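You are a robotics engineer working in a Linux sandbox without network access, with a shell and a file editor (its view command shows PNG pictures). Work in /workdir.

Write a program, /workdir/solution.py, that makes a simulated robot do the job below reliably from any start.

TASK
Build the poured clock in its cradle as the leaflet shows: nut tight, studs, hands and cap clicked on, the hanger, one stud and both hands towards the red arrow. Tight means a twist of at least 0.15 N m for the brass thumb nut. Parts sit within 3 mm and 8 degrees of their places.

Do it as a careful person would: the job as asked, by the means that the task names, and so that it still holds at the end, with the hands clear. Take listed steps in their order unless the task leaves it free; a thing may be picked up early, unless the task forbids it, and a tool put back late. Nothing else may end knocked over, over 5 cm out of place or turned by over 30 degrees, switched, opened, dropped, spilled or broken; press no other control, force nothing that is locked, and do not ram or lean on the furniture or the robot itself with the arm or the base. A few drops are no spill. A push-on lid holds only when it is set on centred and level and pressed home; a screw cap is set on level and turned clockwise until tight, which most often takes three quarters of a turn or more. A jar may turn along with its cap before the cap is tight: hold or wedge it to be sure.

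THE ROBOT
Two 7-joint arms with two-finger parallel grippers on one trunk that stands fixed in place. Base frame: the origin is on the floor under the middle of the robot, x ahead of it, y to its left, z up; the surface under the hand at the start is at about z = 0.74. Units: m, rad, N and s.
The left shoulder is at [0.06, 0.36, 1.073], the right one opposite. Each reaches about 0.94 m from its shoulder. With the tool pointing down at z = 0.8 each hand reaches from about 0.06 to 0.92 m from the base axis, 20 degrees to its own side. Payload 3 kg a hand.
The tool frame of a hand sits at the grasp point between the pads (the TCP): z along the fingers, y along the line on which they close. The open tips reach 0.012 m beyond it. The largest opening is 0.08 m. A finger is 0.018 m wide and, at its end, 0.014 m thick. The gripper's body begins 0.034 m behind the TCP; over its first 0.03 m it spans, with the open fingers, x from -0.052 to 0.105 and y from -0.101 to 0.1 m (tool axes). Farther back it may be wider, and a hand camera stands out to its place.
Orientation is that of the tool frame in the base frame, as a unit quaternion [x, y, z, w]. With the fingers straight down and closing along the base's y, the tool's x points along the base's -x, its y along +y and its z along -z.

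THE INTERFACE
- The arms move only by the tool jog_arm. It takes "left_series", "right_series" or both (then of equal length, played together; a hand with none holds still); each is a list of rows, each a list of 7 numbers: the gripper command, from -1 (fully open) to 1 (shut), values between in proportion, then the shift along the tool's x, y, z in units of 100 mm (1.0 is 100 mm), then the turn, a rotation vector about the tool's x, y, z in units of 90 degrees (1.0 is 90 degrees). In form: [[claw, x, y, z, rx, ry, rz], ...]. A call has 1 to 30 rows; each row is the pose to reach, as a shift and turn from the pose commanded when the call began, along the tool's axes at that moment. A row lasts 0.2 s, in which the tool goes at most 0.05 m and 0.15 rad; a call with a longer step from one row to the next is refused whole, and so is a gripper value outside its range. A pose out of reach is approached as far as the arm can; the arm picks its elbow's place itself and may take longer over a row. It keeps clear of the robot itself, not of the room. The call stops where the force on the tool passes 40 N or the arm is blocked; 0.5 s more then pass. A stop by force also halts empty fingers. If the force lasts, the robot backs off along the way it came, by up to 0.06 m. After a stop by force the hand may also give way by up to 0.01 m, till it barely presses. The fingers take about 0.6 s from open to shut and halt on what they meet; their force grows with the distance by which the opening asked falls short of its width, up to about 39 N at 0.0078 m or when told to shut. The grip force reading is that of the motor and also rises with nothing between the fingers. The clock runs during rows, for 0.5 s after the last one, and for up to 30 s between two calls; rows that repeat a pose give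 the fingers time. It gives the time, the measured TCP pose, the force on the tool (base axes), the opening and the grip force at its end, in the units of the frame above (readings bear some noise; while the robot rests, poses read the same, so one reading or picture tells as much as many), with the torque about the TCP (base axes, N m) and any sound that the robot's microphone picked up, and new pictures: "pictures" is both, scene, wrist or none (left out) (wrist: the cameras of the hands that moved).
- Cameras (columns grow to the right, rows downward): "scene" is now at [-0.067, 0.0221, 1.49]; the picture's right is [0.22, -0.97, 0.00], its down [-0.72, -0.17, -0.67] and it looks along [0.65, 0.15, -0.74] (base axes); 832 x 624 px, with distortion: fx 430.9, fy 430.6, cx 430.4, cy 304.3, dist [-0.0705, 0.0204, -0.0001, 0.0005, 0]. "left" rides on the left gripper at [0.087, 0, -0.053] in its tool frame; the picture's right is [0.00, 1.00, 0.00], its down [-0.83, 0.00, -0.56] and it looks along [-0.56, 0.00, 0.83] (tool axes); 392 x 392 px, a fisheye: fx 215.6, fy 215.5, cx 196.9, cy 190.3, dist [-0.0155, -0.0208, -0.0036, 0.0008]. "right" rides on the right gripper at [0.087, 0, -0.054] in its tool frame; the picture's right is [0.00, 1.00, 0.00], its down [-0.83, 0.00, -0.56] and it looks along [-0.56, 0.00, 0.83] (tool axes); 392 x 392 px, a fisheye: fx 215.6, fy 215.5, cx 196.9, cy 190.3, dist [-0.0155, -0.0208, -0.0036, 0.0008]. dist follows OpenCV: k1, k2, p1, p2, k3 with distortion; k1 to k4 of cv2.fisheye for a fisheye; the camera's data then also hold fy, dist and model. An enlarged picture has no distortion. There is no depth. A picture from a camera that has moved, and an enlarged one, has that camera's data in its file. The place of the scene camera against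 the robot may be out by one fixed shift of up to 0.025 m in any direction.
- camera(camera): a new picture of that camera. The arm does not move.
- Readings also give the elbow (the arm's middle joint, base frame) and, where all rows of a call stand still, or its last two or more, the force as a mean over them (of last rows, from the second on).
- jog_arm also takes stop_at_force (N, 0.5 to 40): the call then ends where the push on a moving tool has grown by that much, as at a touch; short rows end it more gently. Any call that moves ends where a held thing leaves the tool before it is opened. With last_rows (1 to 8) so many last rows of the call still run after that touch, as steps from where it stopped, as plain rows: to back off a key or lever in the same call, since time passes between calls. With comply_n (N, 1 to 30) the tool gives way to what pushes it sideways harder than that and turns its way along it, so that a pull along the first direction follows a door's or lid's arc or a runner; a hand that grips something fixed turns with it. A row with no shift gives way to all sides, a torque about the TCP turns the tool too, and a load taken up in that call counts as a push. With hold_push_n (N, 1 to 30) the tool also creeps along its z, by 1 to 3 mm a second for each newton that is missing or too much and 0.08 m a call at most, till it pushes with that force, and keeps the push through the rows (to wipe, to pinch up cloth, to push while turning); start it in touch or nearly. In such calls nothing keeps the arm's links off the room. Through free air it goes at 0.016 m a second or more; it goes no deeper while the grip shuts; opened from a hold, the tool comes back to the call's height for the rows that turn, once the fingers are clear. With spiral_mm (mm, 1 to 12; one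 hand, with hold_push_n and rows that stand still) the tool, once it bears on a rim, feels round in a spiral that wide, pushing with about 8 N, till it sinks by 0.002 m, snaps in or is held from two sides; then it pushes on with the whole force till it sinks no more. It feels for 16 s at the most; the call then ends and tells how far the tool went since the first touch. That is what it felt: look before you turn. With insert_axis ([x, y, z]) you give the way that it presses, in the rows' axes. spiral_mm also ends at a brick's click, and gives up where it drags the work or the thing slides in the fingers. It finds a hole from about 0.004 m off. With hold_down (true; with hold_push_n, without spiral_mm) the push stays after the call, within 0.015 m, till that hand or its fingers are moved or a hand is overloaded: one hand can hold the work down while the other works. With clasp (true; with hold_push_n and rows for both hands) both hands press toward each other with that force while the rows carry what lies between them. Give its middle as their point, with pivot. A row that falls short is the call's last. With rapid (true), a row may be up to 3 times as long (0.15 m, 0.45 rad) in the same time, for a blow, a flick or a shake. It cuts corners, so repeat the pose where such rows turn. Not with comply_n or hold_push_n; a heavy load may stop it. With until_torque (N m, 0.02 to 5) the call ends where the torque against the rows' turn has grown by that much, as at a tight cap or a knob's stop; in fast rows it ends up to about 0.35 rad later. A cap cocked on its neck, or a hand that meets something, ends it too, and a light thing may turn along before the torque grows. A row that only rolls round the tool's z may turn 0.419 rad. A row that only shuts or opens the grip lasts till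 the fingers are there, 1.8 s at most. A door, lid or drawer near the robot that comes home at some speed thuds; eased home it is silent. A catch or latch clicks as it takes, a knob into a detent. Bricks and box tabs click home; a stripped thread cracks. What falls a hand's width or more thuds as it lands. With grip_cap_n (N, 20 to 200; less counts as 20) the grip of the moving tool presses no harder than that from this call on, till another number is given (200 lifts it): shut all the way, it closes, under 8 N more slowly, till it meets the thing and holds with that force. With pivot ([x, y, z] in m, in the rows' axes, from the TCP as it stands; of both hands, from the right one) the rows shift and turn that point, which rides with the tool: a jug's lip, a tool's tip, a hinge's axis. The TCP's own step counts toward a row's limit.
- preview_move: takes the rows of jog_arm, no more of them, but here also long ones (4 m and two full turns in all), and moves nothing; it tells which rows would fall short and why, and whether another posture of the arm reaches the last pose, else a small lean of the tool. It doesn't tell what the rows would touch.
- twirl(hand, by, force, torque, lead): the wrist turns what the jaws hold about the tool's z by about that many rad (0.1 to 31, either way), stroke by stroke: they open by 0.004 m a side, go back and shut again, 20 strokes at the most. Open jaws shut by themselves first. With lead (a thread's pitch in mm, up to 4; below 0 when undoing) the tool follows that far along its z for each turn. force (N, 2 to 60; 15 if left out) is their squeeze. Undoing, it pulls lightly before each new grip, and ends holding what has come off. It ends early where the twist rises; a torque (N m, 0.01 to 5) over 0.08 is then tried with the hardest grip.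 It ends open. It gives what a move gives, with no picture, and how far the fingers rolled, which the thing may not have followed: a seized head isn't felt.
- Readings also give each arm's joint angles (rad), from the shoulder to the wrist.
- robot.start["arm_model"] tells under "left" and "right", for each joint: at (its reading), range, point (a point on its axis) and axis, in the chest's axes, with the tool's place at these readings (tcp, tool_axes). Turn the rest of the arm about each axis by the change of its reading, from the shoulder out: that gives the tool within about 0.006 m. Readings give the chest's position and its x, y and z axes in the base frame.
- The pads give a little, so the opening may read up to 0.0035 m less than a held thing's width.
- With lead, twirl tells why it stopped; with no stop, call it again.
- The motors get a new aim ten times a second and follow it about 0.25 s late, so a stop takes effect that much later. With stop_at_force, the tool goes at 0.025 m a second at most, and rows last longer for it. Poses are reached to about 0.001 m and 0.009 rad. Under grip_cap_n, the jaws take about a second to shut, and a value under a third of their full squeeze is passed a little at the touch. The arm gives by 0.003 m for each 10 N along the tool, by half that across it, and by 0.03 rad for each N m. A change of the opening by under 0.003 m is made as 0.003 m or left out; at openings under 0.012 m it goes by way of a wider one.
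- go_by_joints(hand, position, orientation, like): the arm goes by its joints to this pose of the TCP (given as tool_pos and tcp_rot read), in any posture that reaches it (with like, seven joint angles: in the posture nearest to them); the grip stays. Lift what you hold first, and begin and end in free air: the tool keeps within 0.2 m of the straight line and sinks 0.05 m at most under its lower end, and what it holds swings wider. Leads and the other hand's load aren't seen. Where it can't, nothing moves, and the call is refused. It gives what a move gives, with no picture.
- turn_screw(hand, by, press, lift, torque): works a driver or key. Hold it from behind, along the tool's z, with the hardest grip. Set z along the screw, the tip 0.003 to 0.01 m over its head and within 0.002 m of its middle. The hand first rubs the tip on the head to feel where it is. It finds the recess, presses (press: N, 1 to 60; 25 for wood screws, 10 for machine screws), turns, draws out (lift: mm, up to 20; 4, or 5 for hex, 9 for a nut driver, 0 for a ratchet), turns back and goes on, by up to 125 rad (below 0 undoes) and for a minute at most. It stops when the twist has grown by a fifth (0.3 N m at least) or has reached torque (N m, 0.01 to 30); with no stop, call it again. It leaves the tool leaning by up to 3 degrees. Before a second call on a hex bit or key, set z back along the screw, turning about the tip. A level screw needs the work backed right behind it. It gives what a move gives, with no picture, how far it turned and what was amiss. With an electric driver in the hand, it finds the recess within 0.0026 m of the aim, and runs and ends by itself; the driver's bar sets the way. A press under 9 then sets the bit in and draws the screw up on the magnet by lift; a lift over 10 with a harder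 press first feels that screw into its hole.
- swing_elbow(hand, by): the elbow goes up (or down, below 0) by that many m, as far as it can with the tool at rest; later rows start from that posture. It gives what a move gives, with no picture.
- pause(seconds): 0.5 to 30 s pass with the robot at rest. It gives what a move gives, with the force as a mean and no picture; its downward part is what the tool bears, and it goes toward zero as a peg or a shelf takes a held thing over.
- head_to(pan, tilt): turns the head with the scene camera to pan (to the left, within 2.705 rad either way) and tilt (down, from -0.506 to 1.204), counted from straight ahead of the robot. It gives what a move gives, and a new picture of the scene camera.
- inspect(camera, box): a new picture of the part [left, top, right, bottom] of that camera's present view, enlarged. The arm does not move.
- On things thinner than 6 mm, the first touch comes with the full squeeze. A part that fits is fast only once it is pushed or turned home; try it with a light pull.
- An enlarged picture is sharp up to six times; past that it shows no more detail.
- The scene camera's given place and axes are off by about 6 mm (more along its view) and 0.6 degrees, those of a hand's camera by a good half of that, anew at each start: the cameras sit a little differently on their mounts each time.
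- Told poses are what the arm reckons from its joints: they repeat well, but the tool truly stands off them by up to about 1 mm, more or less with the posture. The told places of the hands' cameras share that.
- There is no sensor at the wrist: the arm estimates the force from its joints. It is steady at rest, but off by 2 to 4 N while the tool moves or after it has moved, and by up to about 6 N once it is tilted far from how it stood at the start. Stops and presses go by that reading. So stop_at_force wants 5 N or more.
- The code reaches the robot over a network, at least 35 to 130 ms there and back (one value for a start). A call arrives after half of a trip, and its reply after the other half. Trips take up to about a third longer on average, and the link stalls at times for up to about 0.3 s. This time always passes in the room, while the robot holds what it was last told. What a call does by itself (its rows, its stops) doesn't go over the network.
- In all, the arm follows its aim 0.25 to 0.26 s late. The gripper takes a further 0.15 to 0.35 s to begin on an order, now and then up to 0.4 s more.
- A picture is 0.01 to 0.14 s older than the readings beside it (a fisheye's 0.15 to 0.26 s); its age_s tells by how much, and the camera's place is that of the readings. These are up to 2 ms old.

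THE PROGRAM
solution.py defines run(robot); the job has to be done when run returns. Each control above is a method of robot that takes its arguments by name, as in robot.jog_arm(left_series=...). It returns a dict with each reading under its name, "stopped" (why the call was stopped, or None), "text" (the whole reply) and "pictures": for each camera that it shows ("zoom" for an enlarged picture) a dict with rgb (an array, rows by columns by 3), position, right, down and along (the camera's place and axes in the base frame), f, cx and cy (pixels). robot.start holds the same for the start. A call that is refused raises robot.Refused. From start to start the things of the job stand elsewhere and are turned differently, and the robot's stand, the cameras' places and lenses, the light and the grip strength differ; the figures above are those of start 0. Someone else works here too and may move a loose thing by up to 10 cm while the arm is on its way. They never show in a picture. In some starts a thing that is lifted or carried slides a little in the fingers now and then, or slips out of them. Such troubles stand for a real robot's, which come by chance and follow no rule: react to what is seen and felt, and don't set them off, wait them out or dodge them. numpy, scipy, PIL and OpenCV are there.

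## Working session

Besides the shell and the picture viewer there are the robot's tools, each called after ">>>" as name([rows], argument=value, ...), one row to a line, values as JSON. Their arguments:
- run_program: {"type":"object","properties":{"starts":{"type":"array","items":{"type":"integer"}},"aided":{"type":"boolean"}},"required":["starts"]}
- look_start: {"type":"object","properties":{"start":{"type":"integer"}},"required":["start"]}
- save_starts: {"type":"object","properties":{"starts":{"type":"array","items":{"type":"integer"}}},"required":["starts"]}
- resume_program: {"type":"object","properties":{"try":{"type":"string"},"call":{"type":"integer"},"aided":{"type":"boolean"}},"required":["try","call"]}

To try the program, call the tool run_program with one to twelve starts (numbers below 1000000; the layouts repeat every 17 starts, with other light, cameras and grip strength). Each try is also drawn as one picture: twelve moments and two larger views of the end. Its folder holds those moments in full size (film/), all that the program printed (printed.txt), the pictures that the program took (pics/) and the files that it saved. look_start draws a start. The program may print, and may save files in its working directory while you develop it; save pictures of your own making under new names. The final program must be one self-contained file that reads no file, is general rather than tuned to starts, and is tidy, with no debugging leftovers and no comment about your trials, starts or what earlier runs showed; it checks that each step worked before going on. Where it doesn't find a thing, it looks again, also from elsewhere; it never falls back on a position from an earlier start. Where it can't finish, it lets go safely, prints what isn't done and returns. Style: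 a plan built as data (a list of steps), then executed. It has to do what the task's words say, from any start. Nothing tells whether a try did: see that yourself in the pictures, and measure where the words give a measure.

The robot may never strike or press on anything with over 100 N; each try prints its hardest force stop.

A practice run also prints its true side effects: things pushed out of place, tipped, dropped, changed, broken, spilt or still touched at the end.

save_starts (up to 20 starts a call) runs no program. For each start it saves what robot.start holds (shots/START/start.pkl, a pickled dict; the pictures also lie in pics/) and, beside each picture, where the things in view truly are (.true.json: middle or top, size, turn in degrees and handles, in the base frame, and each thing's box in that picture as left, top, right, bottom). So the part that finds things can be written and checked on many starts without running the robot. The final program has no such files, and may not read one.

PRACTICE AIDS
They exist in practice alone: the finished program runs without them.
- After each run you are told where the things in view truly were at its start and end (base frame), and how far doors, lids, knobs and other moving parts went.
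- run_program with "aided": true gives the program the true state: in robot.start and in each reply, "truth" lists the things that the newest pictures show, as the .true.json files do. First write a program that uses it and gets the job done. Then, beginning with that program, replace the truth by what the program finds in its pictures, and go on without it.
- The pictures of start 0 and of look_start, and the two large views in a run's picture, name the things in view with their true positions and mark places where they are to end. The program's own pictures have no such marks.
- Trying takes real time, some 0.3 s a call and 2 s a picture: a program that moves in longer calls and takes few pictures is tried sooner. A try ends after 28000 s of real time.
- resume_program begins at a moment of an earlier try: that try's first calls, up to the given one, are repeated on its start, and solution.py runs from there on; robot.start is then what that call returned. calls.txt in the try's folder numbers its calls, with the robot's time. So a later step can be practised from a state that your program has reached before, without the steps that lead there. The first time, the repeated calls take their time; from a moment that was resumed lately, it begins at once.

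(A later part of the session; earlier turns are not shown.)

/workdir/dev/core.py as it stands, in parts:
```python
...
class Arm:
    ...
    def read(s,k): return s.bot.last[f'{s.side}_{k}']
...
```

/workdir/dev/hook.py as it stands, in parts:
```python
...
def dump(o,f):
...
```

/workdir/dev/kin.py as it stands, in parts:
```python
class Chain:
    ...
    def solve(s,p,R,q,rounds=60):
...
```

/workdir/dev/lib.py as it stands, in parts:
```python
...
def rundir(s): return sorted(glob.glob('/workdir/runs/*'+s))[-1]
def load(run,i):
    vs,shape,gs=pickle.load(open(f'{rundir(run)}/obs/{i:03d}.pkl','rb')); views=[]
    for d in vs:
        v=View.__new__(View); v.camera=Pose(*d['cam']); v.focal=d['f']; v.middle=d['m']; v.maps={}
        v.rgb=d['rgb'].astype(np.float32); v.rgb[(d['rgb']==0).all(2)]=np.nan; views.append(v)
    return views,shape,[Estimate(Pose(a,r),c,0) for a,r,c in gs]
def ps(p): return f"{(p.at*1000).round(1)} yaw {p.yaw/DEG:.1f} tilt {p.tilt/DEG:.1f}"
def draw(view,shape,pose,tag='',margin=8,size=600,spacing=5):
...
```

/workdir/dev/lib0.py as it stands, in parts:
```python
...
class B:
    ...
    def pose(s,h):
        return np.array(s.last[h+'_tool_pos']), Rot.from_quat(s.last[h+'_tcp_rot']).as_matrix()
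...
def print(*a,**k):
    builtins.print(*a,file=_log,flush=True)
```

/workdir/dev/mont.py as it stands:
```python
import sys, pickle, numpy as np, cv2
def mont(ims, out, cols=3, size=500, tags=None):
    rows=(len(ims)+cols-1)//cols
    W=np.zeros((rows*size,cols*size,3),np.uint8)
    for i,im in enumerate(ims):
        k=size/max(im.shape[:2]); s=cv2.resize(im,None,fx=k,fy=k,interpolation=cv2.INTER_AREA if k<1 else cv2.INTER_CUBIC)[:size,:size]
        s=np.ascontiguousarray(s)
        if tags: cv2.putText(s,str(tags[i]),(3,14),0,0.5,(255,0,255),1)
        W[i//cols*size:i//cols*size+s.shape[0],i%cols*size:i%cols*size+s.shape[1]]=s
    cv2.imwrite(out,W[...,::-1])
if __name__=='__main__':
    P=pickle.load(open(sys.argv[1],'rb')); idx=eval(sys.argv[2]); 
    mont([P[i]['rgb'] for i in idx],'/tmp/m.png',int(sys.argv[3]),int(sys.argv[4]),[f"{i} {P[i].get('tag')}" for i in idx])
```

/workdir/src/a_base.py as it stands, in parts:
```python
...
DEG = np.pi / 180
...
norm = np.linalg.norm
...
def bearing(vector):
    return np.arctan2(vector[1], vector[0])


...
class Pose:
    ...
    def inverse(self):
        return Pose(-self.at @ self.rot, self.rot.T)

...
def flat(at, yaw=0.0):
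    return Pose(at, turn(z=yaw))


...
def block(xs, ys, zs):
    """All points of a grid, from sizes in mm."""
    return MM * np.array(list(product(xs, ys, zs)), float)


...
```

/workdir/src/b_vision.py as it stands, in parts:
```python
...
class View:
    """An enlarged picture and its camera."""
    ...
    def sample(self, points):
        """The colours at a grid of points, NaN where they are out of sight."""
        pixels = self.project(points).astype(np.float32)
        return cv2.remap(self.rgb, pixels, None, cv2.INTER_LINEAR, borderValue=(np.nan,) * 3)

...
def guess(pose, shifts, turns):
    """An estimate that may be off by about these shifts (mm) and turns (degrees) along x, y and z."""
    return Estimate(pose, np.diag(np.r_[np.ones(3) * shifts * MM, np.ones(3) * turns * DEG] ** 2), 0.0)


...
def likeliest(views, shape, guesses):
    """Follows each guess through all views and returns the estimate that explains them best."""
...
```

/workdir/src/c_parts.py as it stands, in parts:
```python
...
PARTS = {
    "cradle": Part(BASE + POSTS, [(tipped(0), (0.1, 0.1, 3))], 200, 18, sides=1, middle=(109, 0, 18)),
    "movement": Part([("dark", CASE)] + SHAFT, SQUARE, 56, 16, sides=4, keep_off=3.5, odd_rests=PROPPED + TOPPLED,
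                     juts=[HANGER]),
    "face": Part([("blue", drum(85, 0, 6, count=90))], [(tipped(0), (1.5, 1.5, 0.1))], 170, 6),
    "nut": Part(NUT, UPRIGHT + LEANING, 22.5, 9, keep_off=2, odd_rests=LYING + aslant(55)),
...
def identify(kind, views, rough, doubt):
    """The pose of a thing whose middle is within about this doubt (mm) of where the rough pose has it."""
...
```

```bash
cd /workdir; awk '$2>860 && $2<1130' runs/081_start317/calls.txt | awk '{printf "%s:%s:%s ", $1,$2,substr($4,1,3)}' ; echo; tail -12 runs/081_start316/calls.txt; cat dev/hook.py | head -120
```

```text
346:865.4:jog 347:866.2:jog 348:866.4:ins 349:868.9:jog 350:869.0:ins 351:871.5:jog 352:875.8:jog 353:875.9:ins 354:879.9:jog 355:880.0:ins 356:881.1:jog 357:882.2:jog 358:884.3:jog 359:885.5:jog 360:887.0:jog 361:891.3:jog 362:891.4:ins 363:895.6:jog 364:895.8:ins 365:899.4:jog 366:899.5:ins 367:903.1:jog 368:906.8:jog 369:909.9:jog 370:910.9:jog 371:912.0:jog 372:913.0:jog 373:914.1:jog 374:915.4:jog 375:916.4:jog 376:917.5:jog 377:919.8:jog 378:921.2:jog 379:928.0:jog 380:931.3:jog 381:932.1:jog 382:938.8:jog 383:940.3:jog 384:940.4:ins 385:947.2:jog 386:948.7:jog 387:948.8:ins 388:949.0:ins 389:950.7:jog 390:957.8:jog 391:957.9:ins 392:960.4:jog 393:960.6:ins 394:963.0:jog 395:967.2:jog 396:967.4:ins 397:971.3:jog 398:971.4:ins 399:972.7:jog 400:973.8:jog 401:975.9:jog 402:977.2:jog 403:978.6:jog 404:980.5:jog 405:982.1:jog 406:983.6:jog 407:990.3:jog 408:991.4:jog 409:991.5:ins 410:991.7:ins 411:993.3:jog 412:1000.7:jog 413:1002.4:jog 414:1002.6:ins 415:1004.8:jog 416:1005.0:ins 417:1013.3:jog 418:1014.6:jog 419:1014.7:ins 420:1014.9:ins 421:1016.5:jog 422:1024.0:jog 423:1025.2:jog 424:1025.4:ins 425:1027.7:jog 426:1027.8:ins 427:1043.6:jog 428:1047.3:jog 429:1047.4:ins 430:1051.3:jog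 431:1051.5:ins 432:1052.6:jog 433:1053.7:jog 434:1055.8:jog 435:1056.8:jog 436:1058.3:jog 437:1063.3:jog 438:1070.0:jog 439:1071.8:jog 440:1073.7:jog 441:1075.2:jog 442:1082.0:jog 443:1085.1:jog 444:1085.2:ins 445:1085.4:ins 446:1093.0:jog 447:1095.4:jog 448:1095.5:ins 449:1097.8:jog 450:1098.0:ins 451:1105.9:jog 452:1108.1:jog 453:1109.0:jog 454:1116.1:jog 455:1119.0:jog 456:1119.1:ins 457:1123.2:jog 458:1123.4:ins 459:1124.5:jog 460:1125.6:jog 461:1127.6:jog 462:1129.0:jog 
527 1146.3 s jog_arm
528 1147.3 s jog_arm
529 1148.3 s jog_arm
530 1149.3 s jog_arm
531 1150.8 s jog_arm
532 1151.5 s jog_arm
533 1153.7 s jog_arm
534 1153.8 s inspect
535 1155.5 s jog_arm
536 1156.9 s jog_arm
537 1163.5 s jog_arm
538 1166.5 s jog_arm


# ---- dev only
import pickle, builtins, time, traceback, os, io, sys, copy
np.set_printoptions(precision=4, suppress=True, linewidth=250)
_log=open('log.txt','w'); os.makedirs('obs',exist_ok=True)
D=dict(calls=0,obs=0,quiet=0,truth={},t0=time.time(),views=[])
def log(*a): builtins.print(*a,file=_log,flush=True)
def print(*a): builtins.print(*a); log('>>>',*a)
def ps(p): return f"{(p.at*1000).round(1)} yaw {p.yaw/DEG:.1f} tilt {p.tilt/DEG:.1f}"
def ts(p): return f"{(p.at*1000).round(1)} hd {wrap(bearing(p.rot[:,1])-np.pi/2)/DEG:.0f} ln {np.arcsin(p.rot[2,0])/DEG:.0f} rl {np.arcsin(p.rot[2,1])/DEG:.0f}"
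def who():
    f=sys._getframe(2); out=[]
    while f:
        n=f.f_code.co_name
        if n not in ('follow','call','zoom','wrapped','run','carry_out','<module>','_','<lambda>','<listcomp>','<genexpr>','move') and f.f_code.co_filename==who.__code__.co_filename: out.append(n)
        f=f.f_back
    return '<'.join(out[:2])
def patch(obj,name):
    def deco(fn):
        old=obj[name] if isinstance(obj,dict) else getattr(obj,name)
        def wrapped(*a,**k): return fn(old,*a,**k)
        if isinstance(obj,dict): obj[name]=wrapped
        else: setattr(obj,name,wrapped)
    return deco
@patch(Rig,'call')
def _(old,self,control,**k):
    D['calls']+=1; r=old(self,control,**k); D['last']=r
    for t in r.get('truth') or []: D['truth'].setdefault(D['calls'],[]).append(t)
    if control not in('inspect','camera'):
        side=k.get('hand') or ('left' if 'left_series' in k else 'right'); arm=self.arms[side=='right']
        extra=(r['stopped'] or '')[:60]+' '+str(r.get('heard') or '')+(f" rolled {r.get('fingers rolled')} M{r[side+'_moment']}" if control=='twirl' else '')
        log(f"{D['calls']} {r['time']:.0f}s {who().replace('_<','')} {side[0]} {ts(arm.pose)} F{arm.force.round(0)} w{arm.reading('grip_width')*1000:.1f} {extra}"+(f" J{np.round(arm.reading('joint angles'),1)} e{arm.reading('elbow')[2]:.2f}" if 'travel' in who() or control=='go_by_joints' else ''))
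        for l in r['text'].split('\n'):
            if 'out of reach' in l or 'left the' in l or 'slid' in l or 'slip' in l: log('   !!',l)
    return r
def overlay(view,shape,pose,tag):
    im=cv2.resize(np.nan_to_num(view.rgb,nan=90).clip(0,255).astype(np.uint8),None,fx=1.5,fy=1.5,interpolation=cv2.INTER_CUBIC)
    for p in view.project(view.outline(shape,pose,6).points):
        if abs(p).max()<3000: cv2.circle(im,tuple(((p+0.5)*1.5-0.5).round().astype(int).tolist()),1,(0,255,0),-1)
    cv2.putText(im,tag,(3,20),0,0.7,(255,0,255),2); cv2.imwrite(f"obs/{D['obs']:03d}.jpg",im[...,::-1]); D['obs']+=1
def near_truth(pose):
    if not D['truth']: return ''
    T=D['truth'][max(D['truth'])]
    if max(D['truth'])<D['calls']: return ''
    T=sorted((t for t in T if 'board' not in t['name'] and 'leaf' not in t['name']),key=lambda t:norm(np.array(t['centre'])-pose.at))[:2]
    return ' || '+' '.join(f"{t['name'].split()[-2 if 'hand' in t['name'] else -1]}{(np.array(t['centre'])*1000).round().astype(int).tolist()}y{wrap((t['yaw']+90)*DEG)/DEG:.0f}t{t['tilt']}" for t in T)
def record(views,shape,first,e):
    if SAVE: pickle.dump(([dict(rgb=np.nan_to_num(v.rgb,nan=0).round().clip(0,255).astype(np.uint8),cam=(v.camera.at,v.camera.rot),f=v.focal,m=v.middle) for v in views],shape,[(g.pose.at,g.pose.rot,g.cov) for g in first]),open(f"obs/{D['obs']:03d}.pkl",'wb'))
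@patch(globals(),'observe')
def _(old,view,shape,est,**k):
    e=old(view,shape,est,**k)
    if not D['quiet']:
        log(f"   obs{D['obs']} {who().replace('_<','')} s{e.support:.2f} {ps(e.pose)} d{((e.pose.at-est.pose.at)*1000).round(1)}{near_truth(e.pose) if e.pose.at[2]>.5 else ''}"); record([view],shape,[est],e); overlay(view,shape,e.pose,f"{D['obs']} {e.support:.2f}")
    return e
@patch(globals(),'likeliest')
def _(old,views,shape,guesses):
    D['quiet']+=1
    try: e=old(views,shape,guesses)
    finally: D['quiet']-=1
    log(f"   obs{D['obs']} {who().replace('_<','')} s{e.support:.2f} {ps(e.pose)} d{((e.pose.at-guesses[0].pose.at)*1000).round(1)}{near_truth(e.pose)}"); record(views,shape,guesses,e)
    for v in views: overlay(v,shape,e.pose,f"{D['obs']} {e.support:.2f}")
    return e
@patch(View,'is_dazzled')
def _(old,*a):
    r=old(*a)
    if r: log('   dazzled')
    return r
@patch(globals(),'plan_route')
def _(old,arms,terrain,part,start,goals,leans):
    t=time.time(); r=old(arms,terrain,part,start,goals,leans)
    log(f"   route {time.time()-t:.1f}s",'none' if not r else f"{r.arm.side} cost {r.cost:.2f} mid {(r.hold(part.middle)*1000).round(1)} pick {ts(r.pick)} place {ts(r.place)}"); return r
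@patch(Head,'refresh')
def _(old,self):
    old(self); S=self.survey
    log('   survey',' '.join(f"{k[:3]}:{','.join(str((p.at[:2]*1000).round().astype(int).tolist()) for p in v)}" for k,v in S.things.items() if v).replace(', ',' '))
    im=np.nan_to_num(np.fmax.reduce([v.sample(BENCH) for v in self.views])).clip(0,255).astype(np.uint8)
    cv2.imwrite(f"obs/survey{D['calls']:04d}.jpg",im[::-1,::-1,::-1],[cv2.IMWRITE_JPEG_QUALITY,97,cv2.IMWRITE_JPEG_SAMPLING_FACTOR,cv2.IMWRITE_JPEG_SAMPLING_FACTOR_111111 if hasattr(cv2,'IMWRITE_JPEG_SAMPLING_FACTOR_111111') else cv2.IMWRITE_JPEG_SAMPLING_FACTOR_444])
    T={str(t['centre']):t for c in (D['calls']-1,D['calls']) for t in D['truth'].get(c,[])}
    pickle.dump((S.eye,list(T.values())),open(f"obs/survey{D['calls']:04d}.pkl",'wb'))
    if D.pop('dropped',0): log('   TRUE',' '.join(f"{t['name'].split()[-2 if 'hand' in t['name'] else -1]}{(np.array(t['centre'])*1000).round().astype(int).tolist()}y{wrap((t['yaw']+90)*DEG)/DEG:.0f}t{t['tilt']}" for t in T.values() if D['kind'] in t['name']))
@patch(Job,'read_skew')
def _(old,self,*a):
    r=old(self,*a); log(f"   skew {self.skew/DEG:.1f} (clock yaw {self.clock.yaw/DEG:.1f})"); return r
SEATS=[None]+[st.seats[0] for st in PLAN[1:4]]+STUD_HOLES+[st.seats[0] for st in PLAN[8:]]
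def dump(o,f):
    def enc(o):
        if isinstance(o,Seat): return ('@seat',SEATS.index(o))
        if isinstance(o,Pose): return ('@pose',o.at,o.rot)
        if isinstance(o,list): return [enc(x) for x in o]
        if isinstance(o,dict) and all(isinstance(x,Pose) for x in o.values()): return {k:enc(x) for k,x in o.items()}
        return o
    j=o; pickle.dump(dict(start=D['start'],calls=D['calls'],job={k:enc(v) for k,v in vars(j).items() if k not in('rig','arms','head','terrain')},heights=cv2.imencode('.png',((j.terrain.heights-TABLE)*10000).astype(np.uint16))[1],
        arms=[{k:enc(v) for k,v in vars(a).items() if k in('aim','doubt','samples','lens','opening','load','hold')} for a in j.arms],
        head=j.head and {k:enc(v) for k,v in vars(j.head).items() if k in('lessons','optics','told','camera')}),open(f,'wb'))
def restore(robot,f):
    s=pickle.load(open(f,'rb'))
    def dec(o):
        if isinstance(o,tuple) and o and isinstance(o[0],str): return SEATS[o[1]] if o[0]=='@seat' else Pose(o[1],o[2])
        if isinstance(o,dict) and 'rgb' not in o and 'cradle' not in o: return {k:dec(x) for k,x in o.items()}
        return [dec(x) for x in o] if isinstance(o,list) else o
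    class Fake: start=s['start']
    j=Job(Fake); j.rig.robot=robot; D['start']=s['start']; D['calls']=s['calls']
    j.rig.readings=robot.start if 'left_tool_pos' in robot.start else j.rig.call('pause',seconds=0.5)
    vars(j).update({k:dec(v) for k,v in s['job'].items()}); j.terrain=Terrain(cv2.imdecode(s['heights'],-1)[-740:]/10000+TABLE)
    for a,v in zip(j.arms,s['arms']): vars(a).update({k:dec(x) for k,x in v.items()})
    for a in j.arms:
        if norm(a.aim.at-a.pose.at)>0.004: a.take_measured(); a.opening=a.reading('grip_width')
    if s['head']: j.head=Head.__new__(Head); vars(j.head).update({k:dec(v) for k,v in s['head'].items()},rig=j.rig)
    return j
_Job=Job
@patch(Job,'carry_out')
def _(old,self,step):
    i=[s is step for s in PLAN].index(True)
    if i<FIRST or i>LAST: return True
    dump(self,f'state{i}.pkl'); log(f"=== step {i} at call {D['calls']} real {time.time()-D['t0']:.0f}s: {step.text}"); return old(self,step)
_run=run
def run(robot):
    global Job
    D['robot']=robot; D['start']=dict(robot.start)
```

```bash
cd /workdir; grep inspect runs/081_start316/calls.txt | tail -12 | tr '\n' ' '; dev/pm 081_start317 4 320 391 398 409 410 414 416 424 426 429 431 448 450; cp /tmp/m.png /tmp/m1.png; python3 - <<'E'
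import cv2,glob
fs=sorted(glob.glob('/workdir/runs/081_start316/pics/*_zoom.png'),key=lambda f:int(f.split('/')[-1].split('_')[0]))
import numpy as np
ims=[cv2.resize(cv2.imread(f),(420,315)) for f in fs[-12:]]
cv2.imwrite('/tmp/m2.png',np.vstack([np.hstack(ims[i:i+4]) for i in range(0,12,4)]))
E
```

```text
479 1066.7 s inspect 491 1080.4 s inspect 494 1090.5 s inspect 495 1090.6 s inspect 499 1100.5 s inspect 501 1103.0 s inspect 504 1111.2 s inspect 506 1115.2 s inspect 513 1126.5 s inspect 515 1130.7 s inspect 522 1139.9 s inspect 534 1153.8 s inspect 224 224
```

View /tmp/m1.png

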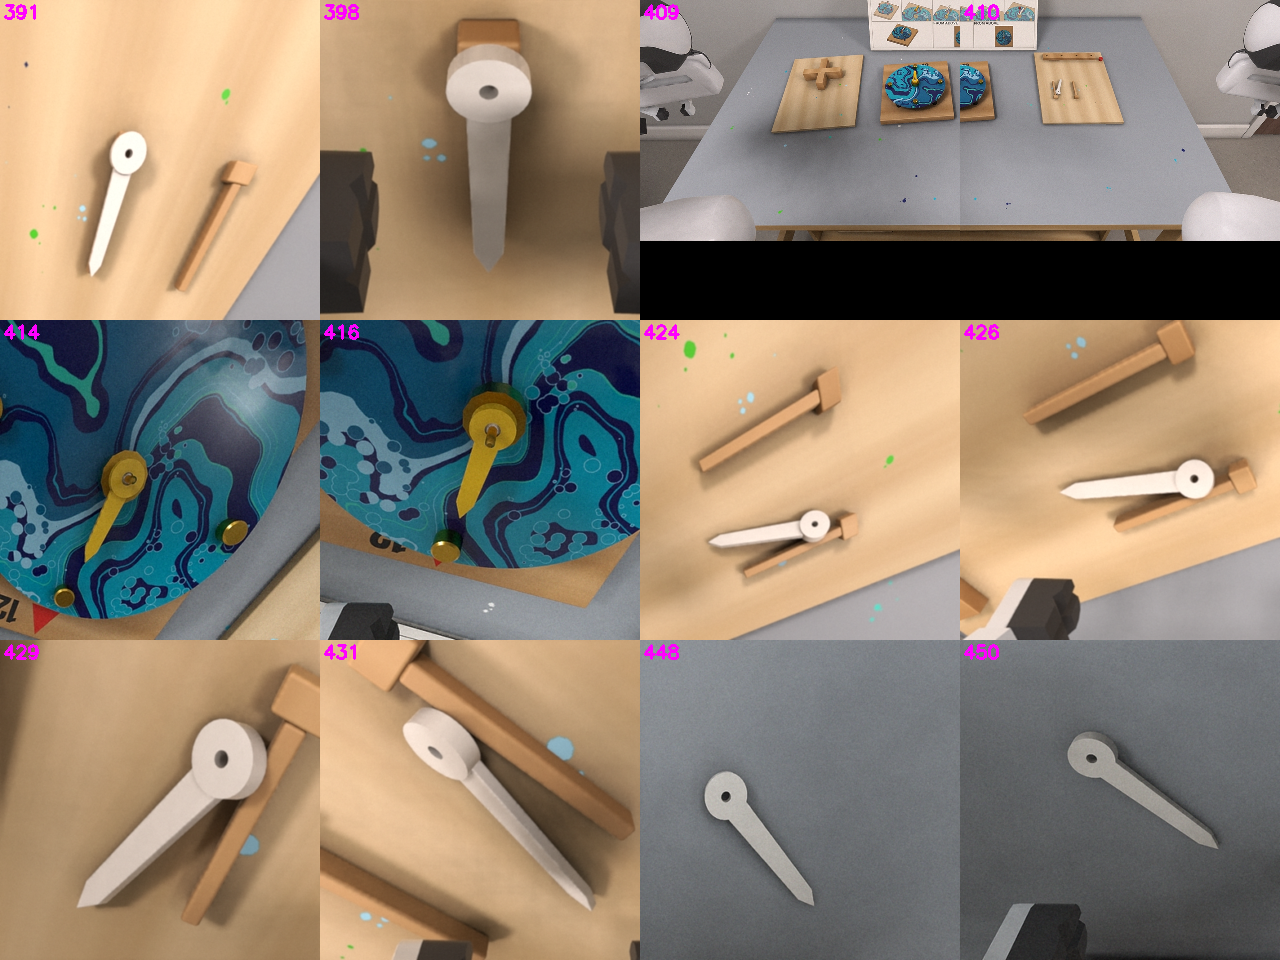

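View /tmp/m2.png

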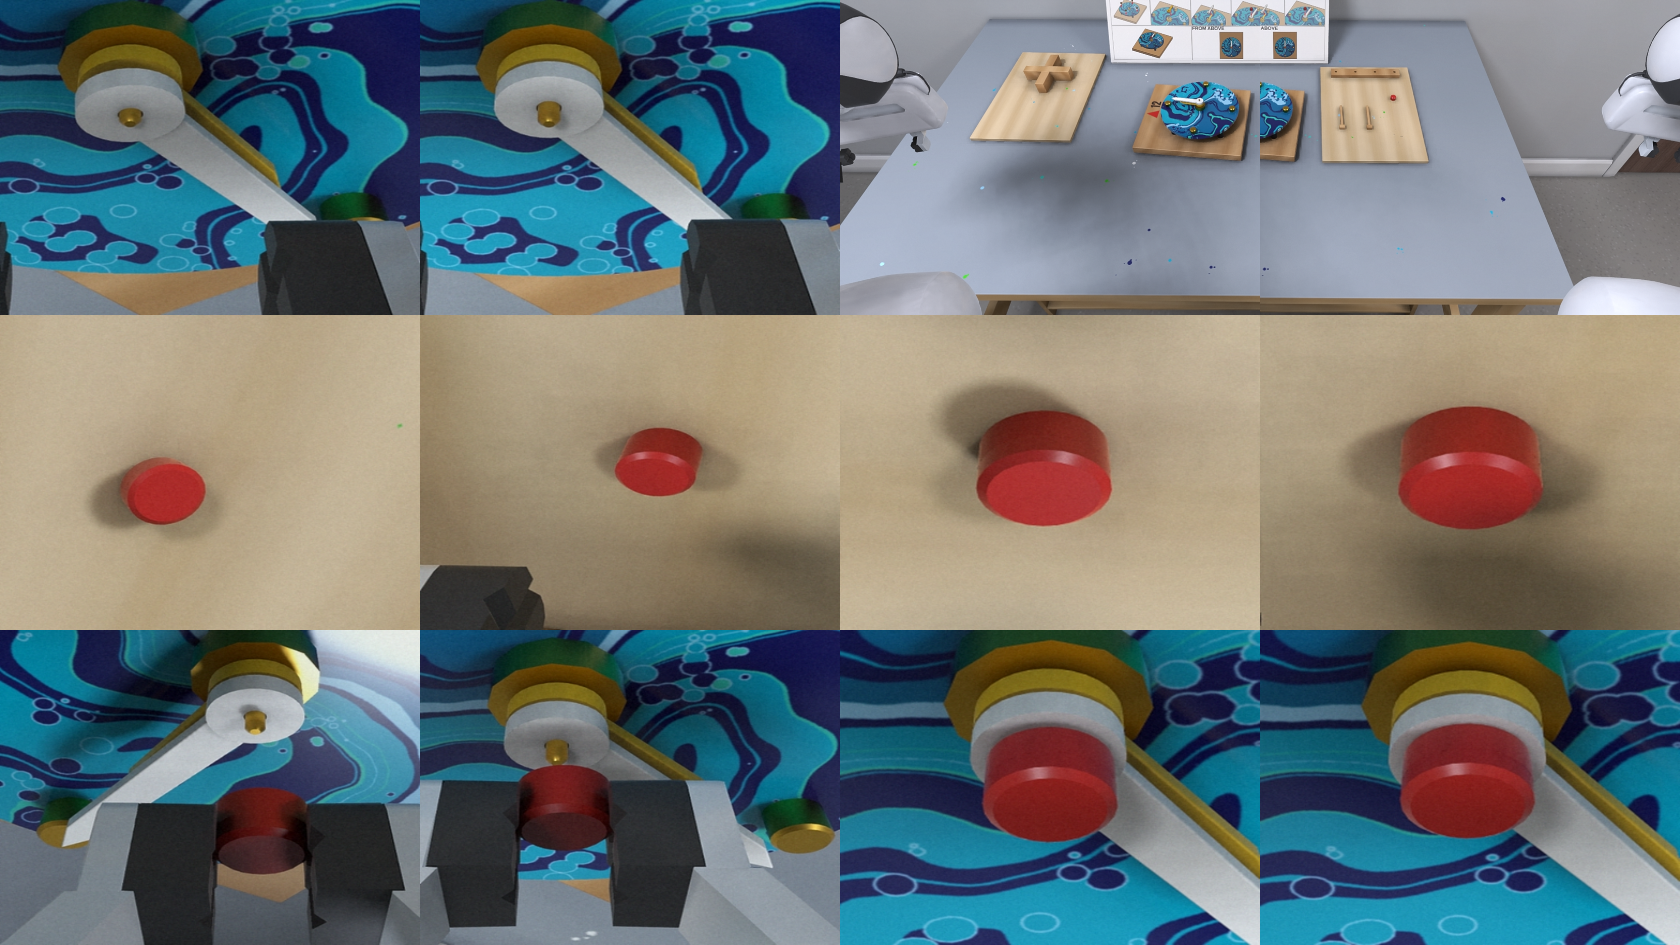

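```bash
cd /workdir; cat dev/lib.py; ls runs/081_start317/pics | sed -n 1,8p; sed -n 120,200p dev/hook.py; cat dev/lg
```

```text
import sys,glob,pickle,os
sys.path.insert(0,'/workdir/dev')
exec(''.join(open(f).read() for f in sorted(glob.glob('/workdir/src/[a-z]_*.py'))))
np.set_printoptions(precision=2, suppress=True, linewidth=200)
from mont import mont
def rundir(s): return sorted(glob.glob('/workdir/runs/*'+s))[-1]
def load(run,i):
    vs,shape,gs=pickle.load(open(f'{rundir(run)}/obs/{i:03d}.pkl','rb')); views=[]
    for d in vs:
        v=View.__new__(View); v.camera=Pose(*d['cam']); v.focal=d['f']; v.middle=d['m']; v.maps={}
        v.rgb=d['rgb'].astype(np.float32); v.rgb[(d['rgb']==0).all(2)]=np.nan; views.append(v)
    return views,shape,[Estimate(Pose(a,r),c,0) for a,r,c in gs]
def ps(p): return f"{(p.at*1000).round(1)} yaw {p.yaw/DEG:.1f} tilt {p.tilt/DEG:.1f}"
def draw(view,shape,pose,tag='',margin=8,size=600,spacing=5):
    px=view.project(pose(points_of(shape))); m=margin*MM/view.pixel_size(pose.at)
    c=(px.min(0)+px.max(0))/2; h=np.ptp(px,axis=0).max()/2+m; k=size/(2*h)
    M=np.array([[k,0,size/2-k*c[0]],[0,k,size/2-k*c[1]]])
    im=cv2.warpAffine(np.nan_to_num(view.rgb,nan=90).clip(0,255).astype(np.uint8),M,(size,size),flags=cv2.INTER_CUBIC)
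    for p in view.project(view.outline(shape,pose,spacing).points):
        q=M@[*p,1]
        if abs(q).max()<3000: cv2.circle(im,tuple(q.round().astype(int).tolist()),1,(0,255,0),-1)
    cv2.putText(im,tag,(3,20),0,0.7,(255,0,255),2); return im
def tune(make,p0,cases,step=0.3,rounds=3):
    """cases: list of (views,guess). coordinate search on mean squared edge offsets"""
    def score(p):
        sh=make(*p); t=0
        for views,g in cases:
            e=g
            for v in views: e=observe(v,sh,e)
            for v in views:
                o=v.outline(sh,e.pose,2); off,cl,vis=v.edges(o,5); t+=(cl/(1+(off/1.0)**2)).sum()/(vis.sum()+5)
        return t/sum(len(c[0]) for c in cases)
    p=list(p0); best=score(p)
    for r in range(rounds):
        for i in range(len(p)):
            for sg in (1,-1):
                while True:
                    q=list(p); q[i]+=sg*step; s=score(q)
                    if s<=best: break
                    p,best=q,s
        step/=2
    return np.round(p,2),best
000_left.json
000_left.png
000_right.json
000_right.png
000_scene.json
000_scene.png
004_zoom.json
004_zoom.png
    D['robot']=robot; D['start']=dict(robot.start)
    if RESUME: j=restore(robot,f'/workdir/runs/{RESUME}/state{FIRST}.pkl'); Job=lambda r:j
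    try: _run(robot)
    except Exception: print(traceback.format_exc()[-1500:])
    log(f"=== end at call {D['calls']} real {time.time()-D['t0']:.0f}s")
#!/bin/bash
# lg RUN [FIRSTSTEP [LASTSTEP]] : compact log
d=$(ls -d /workdir/runs/*$1* | tail -1)
sed -n "/=== step ${2:-[0-9]*} /,/=== step $((${3:-98}+1)) /p" $d/log.txt | grep -v "s travel\|s rise\|s grip\|s let_go\|s park\|s press${X:+\|$X}" | sed 's/stopped in row [0-9]* ([a-z]* hand): the force on the tool changed.*/TOUCH/; s/  */ /g; s/\[ /[/g; s/-0\b/0/g; s/\. /,/g; s/\.\]/]/g; s/identify<measure/ident/; s/check_load/load/; s/ tilt / t/; s/ yaw / y/' | cut -c1-${W:-150}
```

```bash
cd /workdir; cat >> dev/lib.py <<'E'
def zoom_views(run,*calls):
    import json
    d=rundir(run); cs=[int(l.split()[0]) for l in open(f'{d}/calls.txt') if 'inspect' in l]
    fs=sorted(glob.glob(f'{d}/pics/*_zoom.png'),key=lambda f:int(f.split('/')[-1].split('_')[0])); out=[]
    for n in calls:
        f=fs[cs.index(n)]; j=json.load(open(f[:-3]+'json')); j['rgb']=cv2.imread(f)[...,::-1]; out.append(View(j))
    return out
E
cat runs/081_start317/pics/004_zoom.json | head -c 600; echo
cat > dev/t55.py <<'E'
from lib import *
k='white hand'; sh=PARTS[k].shape
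vs=zoom_views('081_start317',424,426)
print(vs[0].rgb.shape)
ims=[]
for at in ([0.64,-0.225,0.757],):
  for yaw in (0,):
    pass
# triangulate the hub
def ray(v,px): 
    d=v.camera.rot@np.r_[(np.array(px)-v.middle)/v.focal,1]; return v.camera.at,d/norm(d)
def tri(rs):
    A=sum(np.eye(3)-np.outer(d,d) for o,d in rs); b=sum((np.eye(3)-np.outer(d,d))@o for o,d in rs); return np.linalg.solve(A,b)
s=vs[0].rgb.shape[0]/320
hub=tri([ray(vs[0],np.array([175,204])*s),ray(vs[1],np.array([235,159])*s)]); tip=tri([ray(vs[0],np.array([69,222])*s),ray(vs[1],np.array([101,172])*s)])
print(hub*1000,tip*1000)
rough=flat([*hub[:2],0.757],bearing(tip-hub))
for d in ([0,0,0],[0.004,0,0],[-0.004,0.003,0]):
    f=identify(k,vs,rough+np.array(d),7); print(ps(f.pose),f.support,f.pose.rot[:,2],Rotation.from_matrix(f.pose.rot).as_euler('ZYX',degrees=True))
ims+=[draw(v,sh,f.pose) for v in vs]
v2=zoom_views('081_start317',429,431)
e=likeliest(vs+v2,sh,[guess(f.pose,2,10)]); print(ps(e.pose),e.support,Rotation.from_matrix(e.pose.rot).as_euler('ZYX',degrees=True))
ims+=[draw(v,sh,e.pose) for v in v2]
cv2.imwrite('/tmp/m.png',np.vstack([np.hstack(ims[:2]),np.hstack(ims[2:])])[...,::-1])
E
cd dev; python3 t55.py
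```

```text
{"position": [0.2556, 0.4772, 1.0628], "right": [-0.2566, 0.9665, 0.0029], "down": [0.7997, 0.2105, 0.5623], "along": [0.5429, 0.1465, -0.8269], "f": 91.4, "cx": 195.8, "cy": 195.8, "age_s": 0.18}
(392, 392, 3)
[ 634.9  -198.77  756.84] [ 693.98 -214.87  751.61]
[ 635.6 -197.5  753. ] yaw -16.2 tilt 3.3 0.896039677472848 [ 0.05 -0.03  1.  ] [-16.21   3.21   0.62]
[ 635.6 -197.5  753. ] yaw -16.2 tilt 3.3 0.8891395355265369 [ 0.05 -0.03  1.  ] [-16.2    3.24   0.63]
[ 635.6 -197.5  753. ] yaw -16.2 tilt 3.2 0.8955662845216983 [ 0.05 -0.03  1.  ] [-16.23   3.18   0.64]
[ 635.8 -195.6  751. ] yaw -16.1 tilt 5.5 0.7080193890768038 [-16.11   3.68   4.05]
```

View /tmp/m.png

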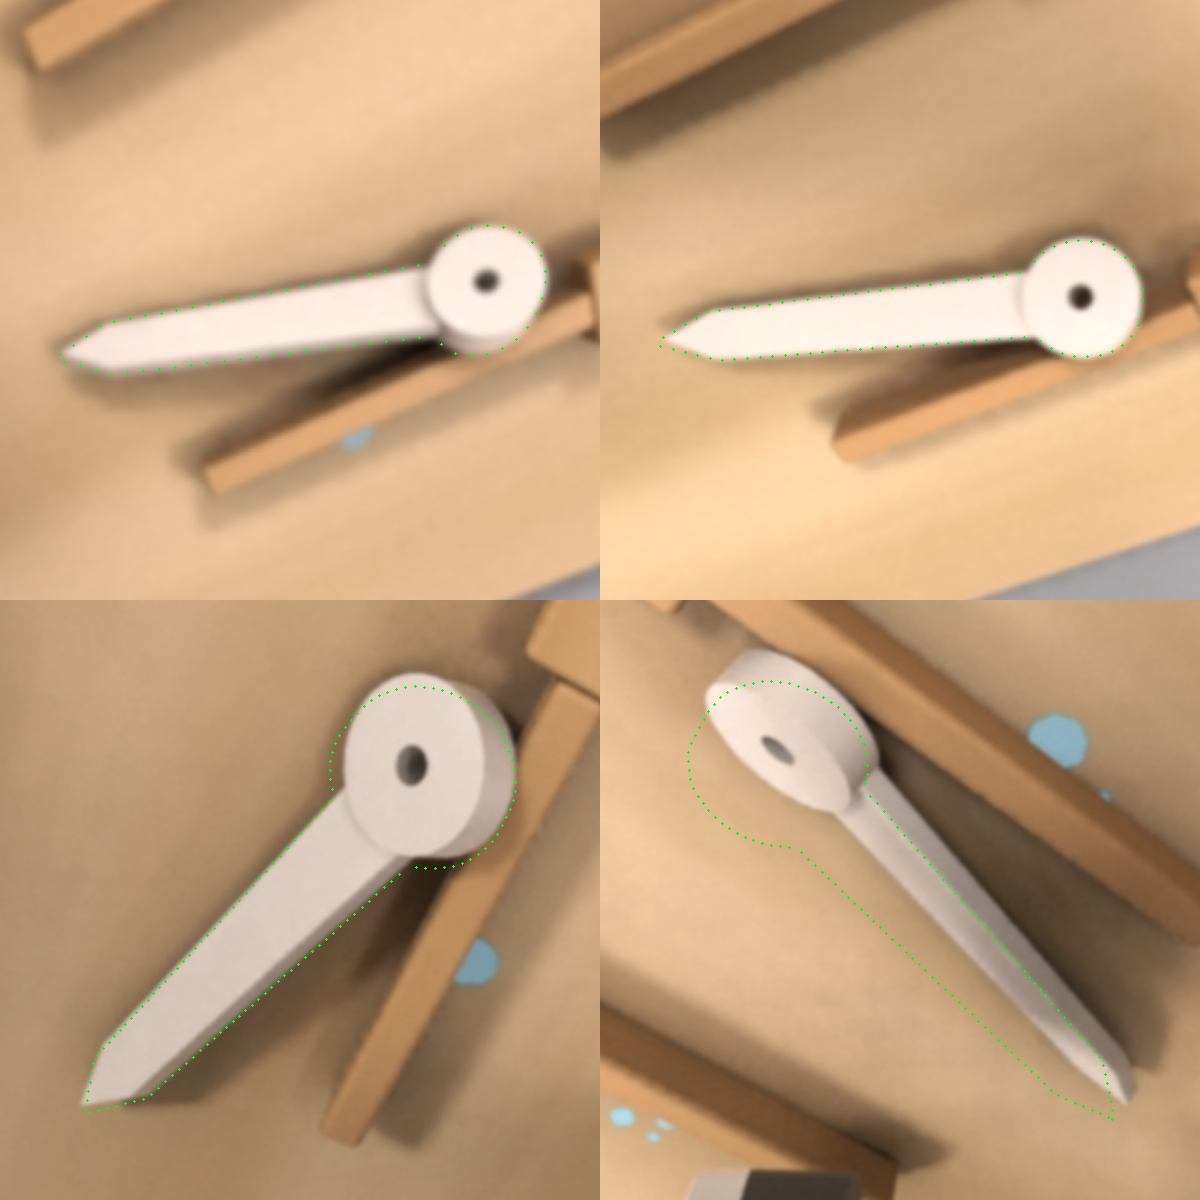

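```bash
cd /workdir; ls -d runs/*/obs | wc -l; ls -d runs/*/obs | sed 's/runs\///; s/_start.*//' | uniq -c | tr '\n' ' '; df -h /workdir | tail -1; cat > dev/t56.py <<'E'
from lib import *
import re
from multiprocessing import Pool
def one(d):
    out=[]
    try: L=open(d+'/log.txt').read().split('\n')
    except: return out
    run=d.split('/')[-1]; seen=set()
    for l in L:
        m=re.match(r'\s+obs(\d+) (fitted<identify|identify<measure)\S* s([\d.]+)',l)
        if not m or float(m[3])<0.6: continue
        i=int(m[1])
        try: vs,shape,gs=load(run,i)
        except Exception as e: continue
        cue=shape[0][0]
        if cue not in('white','yellow'): continue
        k=cue+' hand'
        try: e=likeliest(vs,PARTS[k].shape,gs[:40])
        except Exception: continue
        xs=np.arange(0,20,0.25); 
        pts=np.array([e.pose(block(xs,[y],[3.5])) for y in(-1.5,-0.75,0,0.75,1.5)])
        prof=[v.sample(pts).mean(0) for v in vs]
        out.append((run,i,k,e.support,e.pose.at,e.pose.tilt,prof,l.split('||')[-1],[e.pose.inverse(v.camera.at) for v in vs]))
    return out
if __name__=='__main__':
    ds=[d[:-4] for d in sorted(glob.glob('/workdir/runs/*/obs'))]
    with Pool(os.cpu_count()) as p: R=sum(p.map(one,ds,1),[])
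    pickle.dump(R,open('/tmp/hands.pkl','wb')); print(len(R))
E
cd dev; nproc; time python3 t56.py
```

```text
204
      1 027       1 028       1 030       1 033       1 034       2 035       1 037       4 038       2 039       4 040       4 041       8 046      12 047       1 048       1 049       8 050       8 051       1 052       1 053       8 054      12 056       1 058      12 059       1 060       1 061       1 062       1 063      12 064      12 065      12 066       2 068      12 069       1 070      12 071       1 072       1 073      12 074       1 075      12 076       1 077       1 078       1 079      12 080 /dev/vda        252G   19G   63G  24% /
2
409
real	0m38.006s
user	1m6.434s
sys	0m3.234s
```

```bash
cd /workdir/dev; cat > t57.py <<'E'
from lib import *
R=pickle.load(open('/tmp/hands.pkl','rb'))
xs=np.arange(0,20,0.25)
def dip(p):
    s=np.log(p[:,2] if 0 else p.sum(1))
    # deepest dip against both sides between x=5.5 and 12.5
    return max(min(s[max(16,i-12):i].max(),s[i:i+13].max())-s[i] for i in range(20,52))
for k in('white hand','yellow hand'):
    rr=[r for r in R if r[2]==k]
    v=np.array([max(dip(p) for p in r[6]) for r in rr]); print(k,len(rr),np.nanpercentile(v,[0,1,5,25,50,75,100]).round(3).tolist())
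    for i in np.argsort(v)[:10]: r=rr[i]; print('  ',r[0],r[1],f"{v[i]:.3f} s{r[3]:.2f} tilt {r[5]/DEG:.0f}",(r[4]*1000).round(),[p[24:60].mean(0).round().tolist() for p in r[6]],r[7][:50])
k='white hand'
vs=zoom_views('081_start317',448,450)
def ray(v,px): 
    d=v.camera.rot@np.r_[(np.array(px)-v.middle)/v.focal,1]; return v.camera.at,d/norm(d)
def tri(rs):
    A=sum(np.eye(3)-np.outer(d,d) for o,d in rs); b=sum((np.eye(3)-np.outer(d,d))@o for o,d in rs); return np.linalg.solve(A,b)
s=392/320
hub=tri([ray(vs[0],np.array([86,156])*s),ray(vs[1],np.array([131,119])*s)]); tip=tri([ray(vs[0],np.array([174,265])*s),ray(vs[1],np.array([258,208])*s)])
e=identify(k,vs,flat([*hub[:2],0.745],bearing(tip-hub)),7); print(ps(e.pose),e.support)
pts=np.array([e.pose(block(xs,[y],[3.5])) for y in(-1.5,-0.75,0,0.75,1.5)])
print([dip(v.sample(pts).mean(0)) for v in vs])
E
python3 t57.py
```

```text
white hand 218 [0.091, 0.109, 0.13, 0.222, 0.283, 0.326, 0.494]
   039_start8 118 0.091 s0.87 tilt 1 [460.   1. 741.] [[134.0, 126.0, 118.0], [143.0, 134.0, 124.0]]  white[480, 19, 742]y44t0 stud[685, 110, 794]y-127
   038_start0 90 0.093 s0.95 tilt 1 [ 622. -145.  758.] [[253.0, 253.0, 253.0], [255.0, 255.0, 255.0]]  white[649, -145, 759]y0t0 cap[696, -203, 753]y-41
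   050_start131 139 0.108 s0.81 tilt 0 [731. -70. 793.] [[223.0, 227.0, 232.0], [211.0, 213.0, 215.0]]  stud[712, -70, 794]y48t0 white[744, -46, 794]y63t
   050_start119 157 0.111 s0.87 tilt 2 [ 679. -119.  752.] [[206.0, 210.0, 210.0], [221.0, 225.0, 226.0]]  white[705, -120, 751]y-2t0 cap[696, -203, 753]y-4
   051_start140 146 0.114 s0.82 tilt 0 [ 566. -106.  742.] [[251.0, 250.0, 240.0], [255.0, 254.0, 249.0]]  white[593, -99, 742]y16t0 cap[686, -169, 753]y4t0
   056_start215 113 0.115 s0.86 tilt 4 [ 634. -200.  753.] [[222.0, 212.0, 200.0], [228.0, 216.0, 202.0]]  white[661, -200, 751]y0t0 cap[787, -350, 753]y-98
   050_start131 131 0.118 s0.88 tilt 1 [ 723. -261.  751.] [[235.0, 239.0, 243.0], [218.0, 220.0, 224.0]]  white[750, -256, 751]y13t0 cradle[728, 0, 763]y0t
   059_start230 102 0.119 s0.94 tilt 0 [ 604. -356.  758.] [[252.0, 252.0, 253.0], [255.0, 255.0, 255.0]]  white[633, -357, 759]y-3t0 cap[745, -337, 753]y20
   051_start136 132 0.120 s0.86 tilt 0 [668. -29. 741.] [[230.0, 228.0, 225.0], [187.0, 185.0, 182.0]]  white[693, -22, 742]y15t0 stud[700, 84, 794]y83t0
   050_start133 150 0.125 s0.87 tilt 0 [ 719. -208.  750.] [[252.0, 241.0, 224.0], [253.0, 244.0, 227.0]]  white[745, -202, 751]y13t0 cradle[729, -37, 763]y
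yellow hand 191 [0.003, 0.004, 0.008, 0.225, 0.298, 0.352, 0.642]
   050_start128 102 0.003 s0.89 tilt 1 [ 677. -179.  740.] [[218.0, 177.0, 62.0], [193.0, 153.0, 33.0]]  yellow[695, -185, 742]y159t178 cradle[697, -55, 7
   050_start128 116 0.004 s0.91 tilt 1 [ 626. -194.  741.] [[244.0, 198.0, 53.0], [212.0, 169.0, 39.0]]  yellow[644, -201, 742]y161t178 cradle[697, -55, 7
   050_start128 114 0.004 s0.83 tilt 0 [ 631. -193.  741.] [[231.0, 187.0, 42.0], [204.0, 163.0, 34.0]]  yellow[649, -201, 742]y161t178 cradle[697, -55, 7
   050_start133 100 0.004 s0.89 tilt 0 [ 730. -160.  741.] [[222.0, 171.0, 53.0], [230.0, 174.0, 32.0]]  yellow[716, -171, 742]y38t178 cradle[728, -39, 76
   050_start128 108 0.005 s0.84 tilt 0 [ 656. -195.  741.] [[231.0, 186.0, 42.0], [205.0, 163.0, 35.0]]  yellow[673, -201, 742]y162t178 cradle[697, -55, 7
   050_start133 98 0.005 s0.88 tilt 0 [ 734. -161.  741.] [[230.0, 177.0, 55.0], [230.0, 174.0, 32.0]]  yellow[721, -172, 742]y39t178 cradle[728, -39, 76
   050_start128 104 0.005 s0.91 tilt 1 [ 666. -188.  741.] [[225.0, 183.0, 63.0], [199.0, 158.0, 34.0]]  yellow[684, -194, 742]y160t178 cradle[697, -55, 7
   050_start133 104 0.007 s0.90 tilt 0 [ 664. -160.  741.] [[247.0, 190.0, 57.0], [232.0, 175.0, 31.0]]  yellow[650, -170, 742]y34t178 cradle[728, -39, 76
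   050_start128 106 0.007 s0.90 tilt 1 [ 662. -191.  741.] [[247.0, 201.0, 70.0], [207.0, 164.0, 35.0]]  yellow[680, -197, 742]y160t178 cradle[697, -55, 7
   050_start128 112 0.007 s0.83 tilt 0 [ 638. -194.  741.] [[222.0, 179.0, 40.0], [210.0, 167.0, 36.0]]  yellow[655, -201, 742]y162t178 cradle[697, -55, 7
[420.    6.6 740.4] yaw 52.1 tilt 0.7 0.869104773391531
[np.float32(0.012312412), np.float32(0.008331776)]
```

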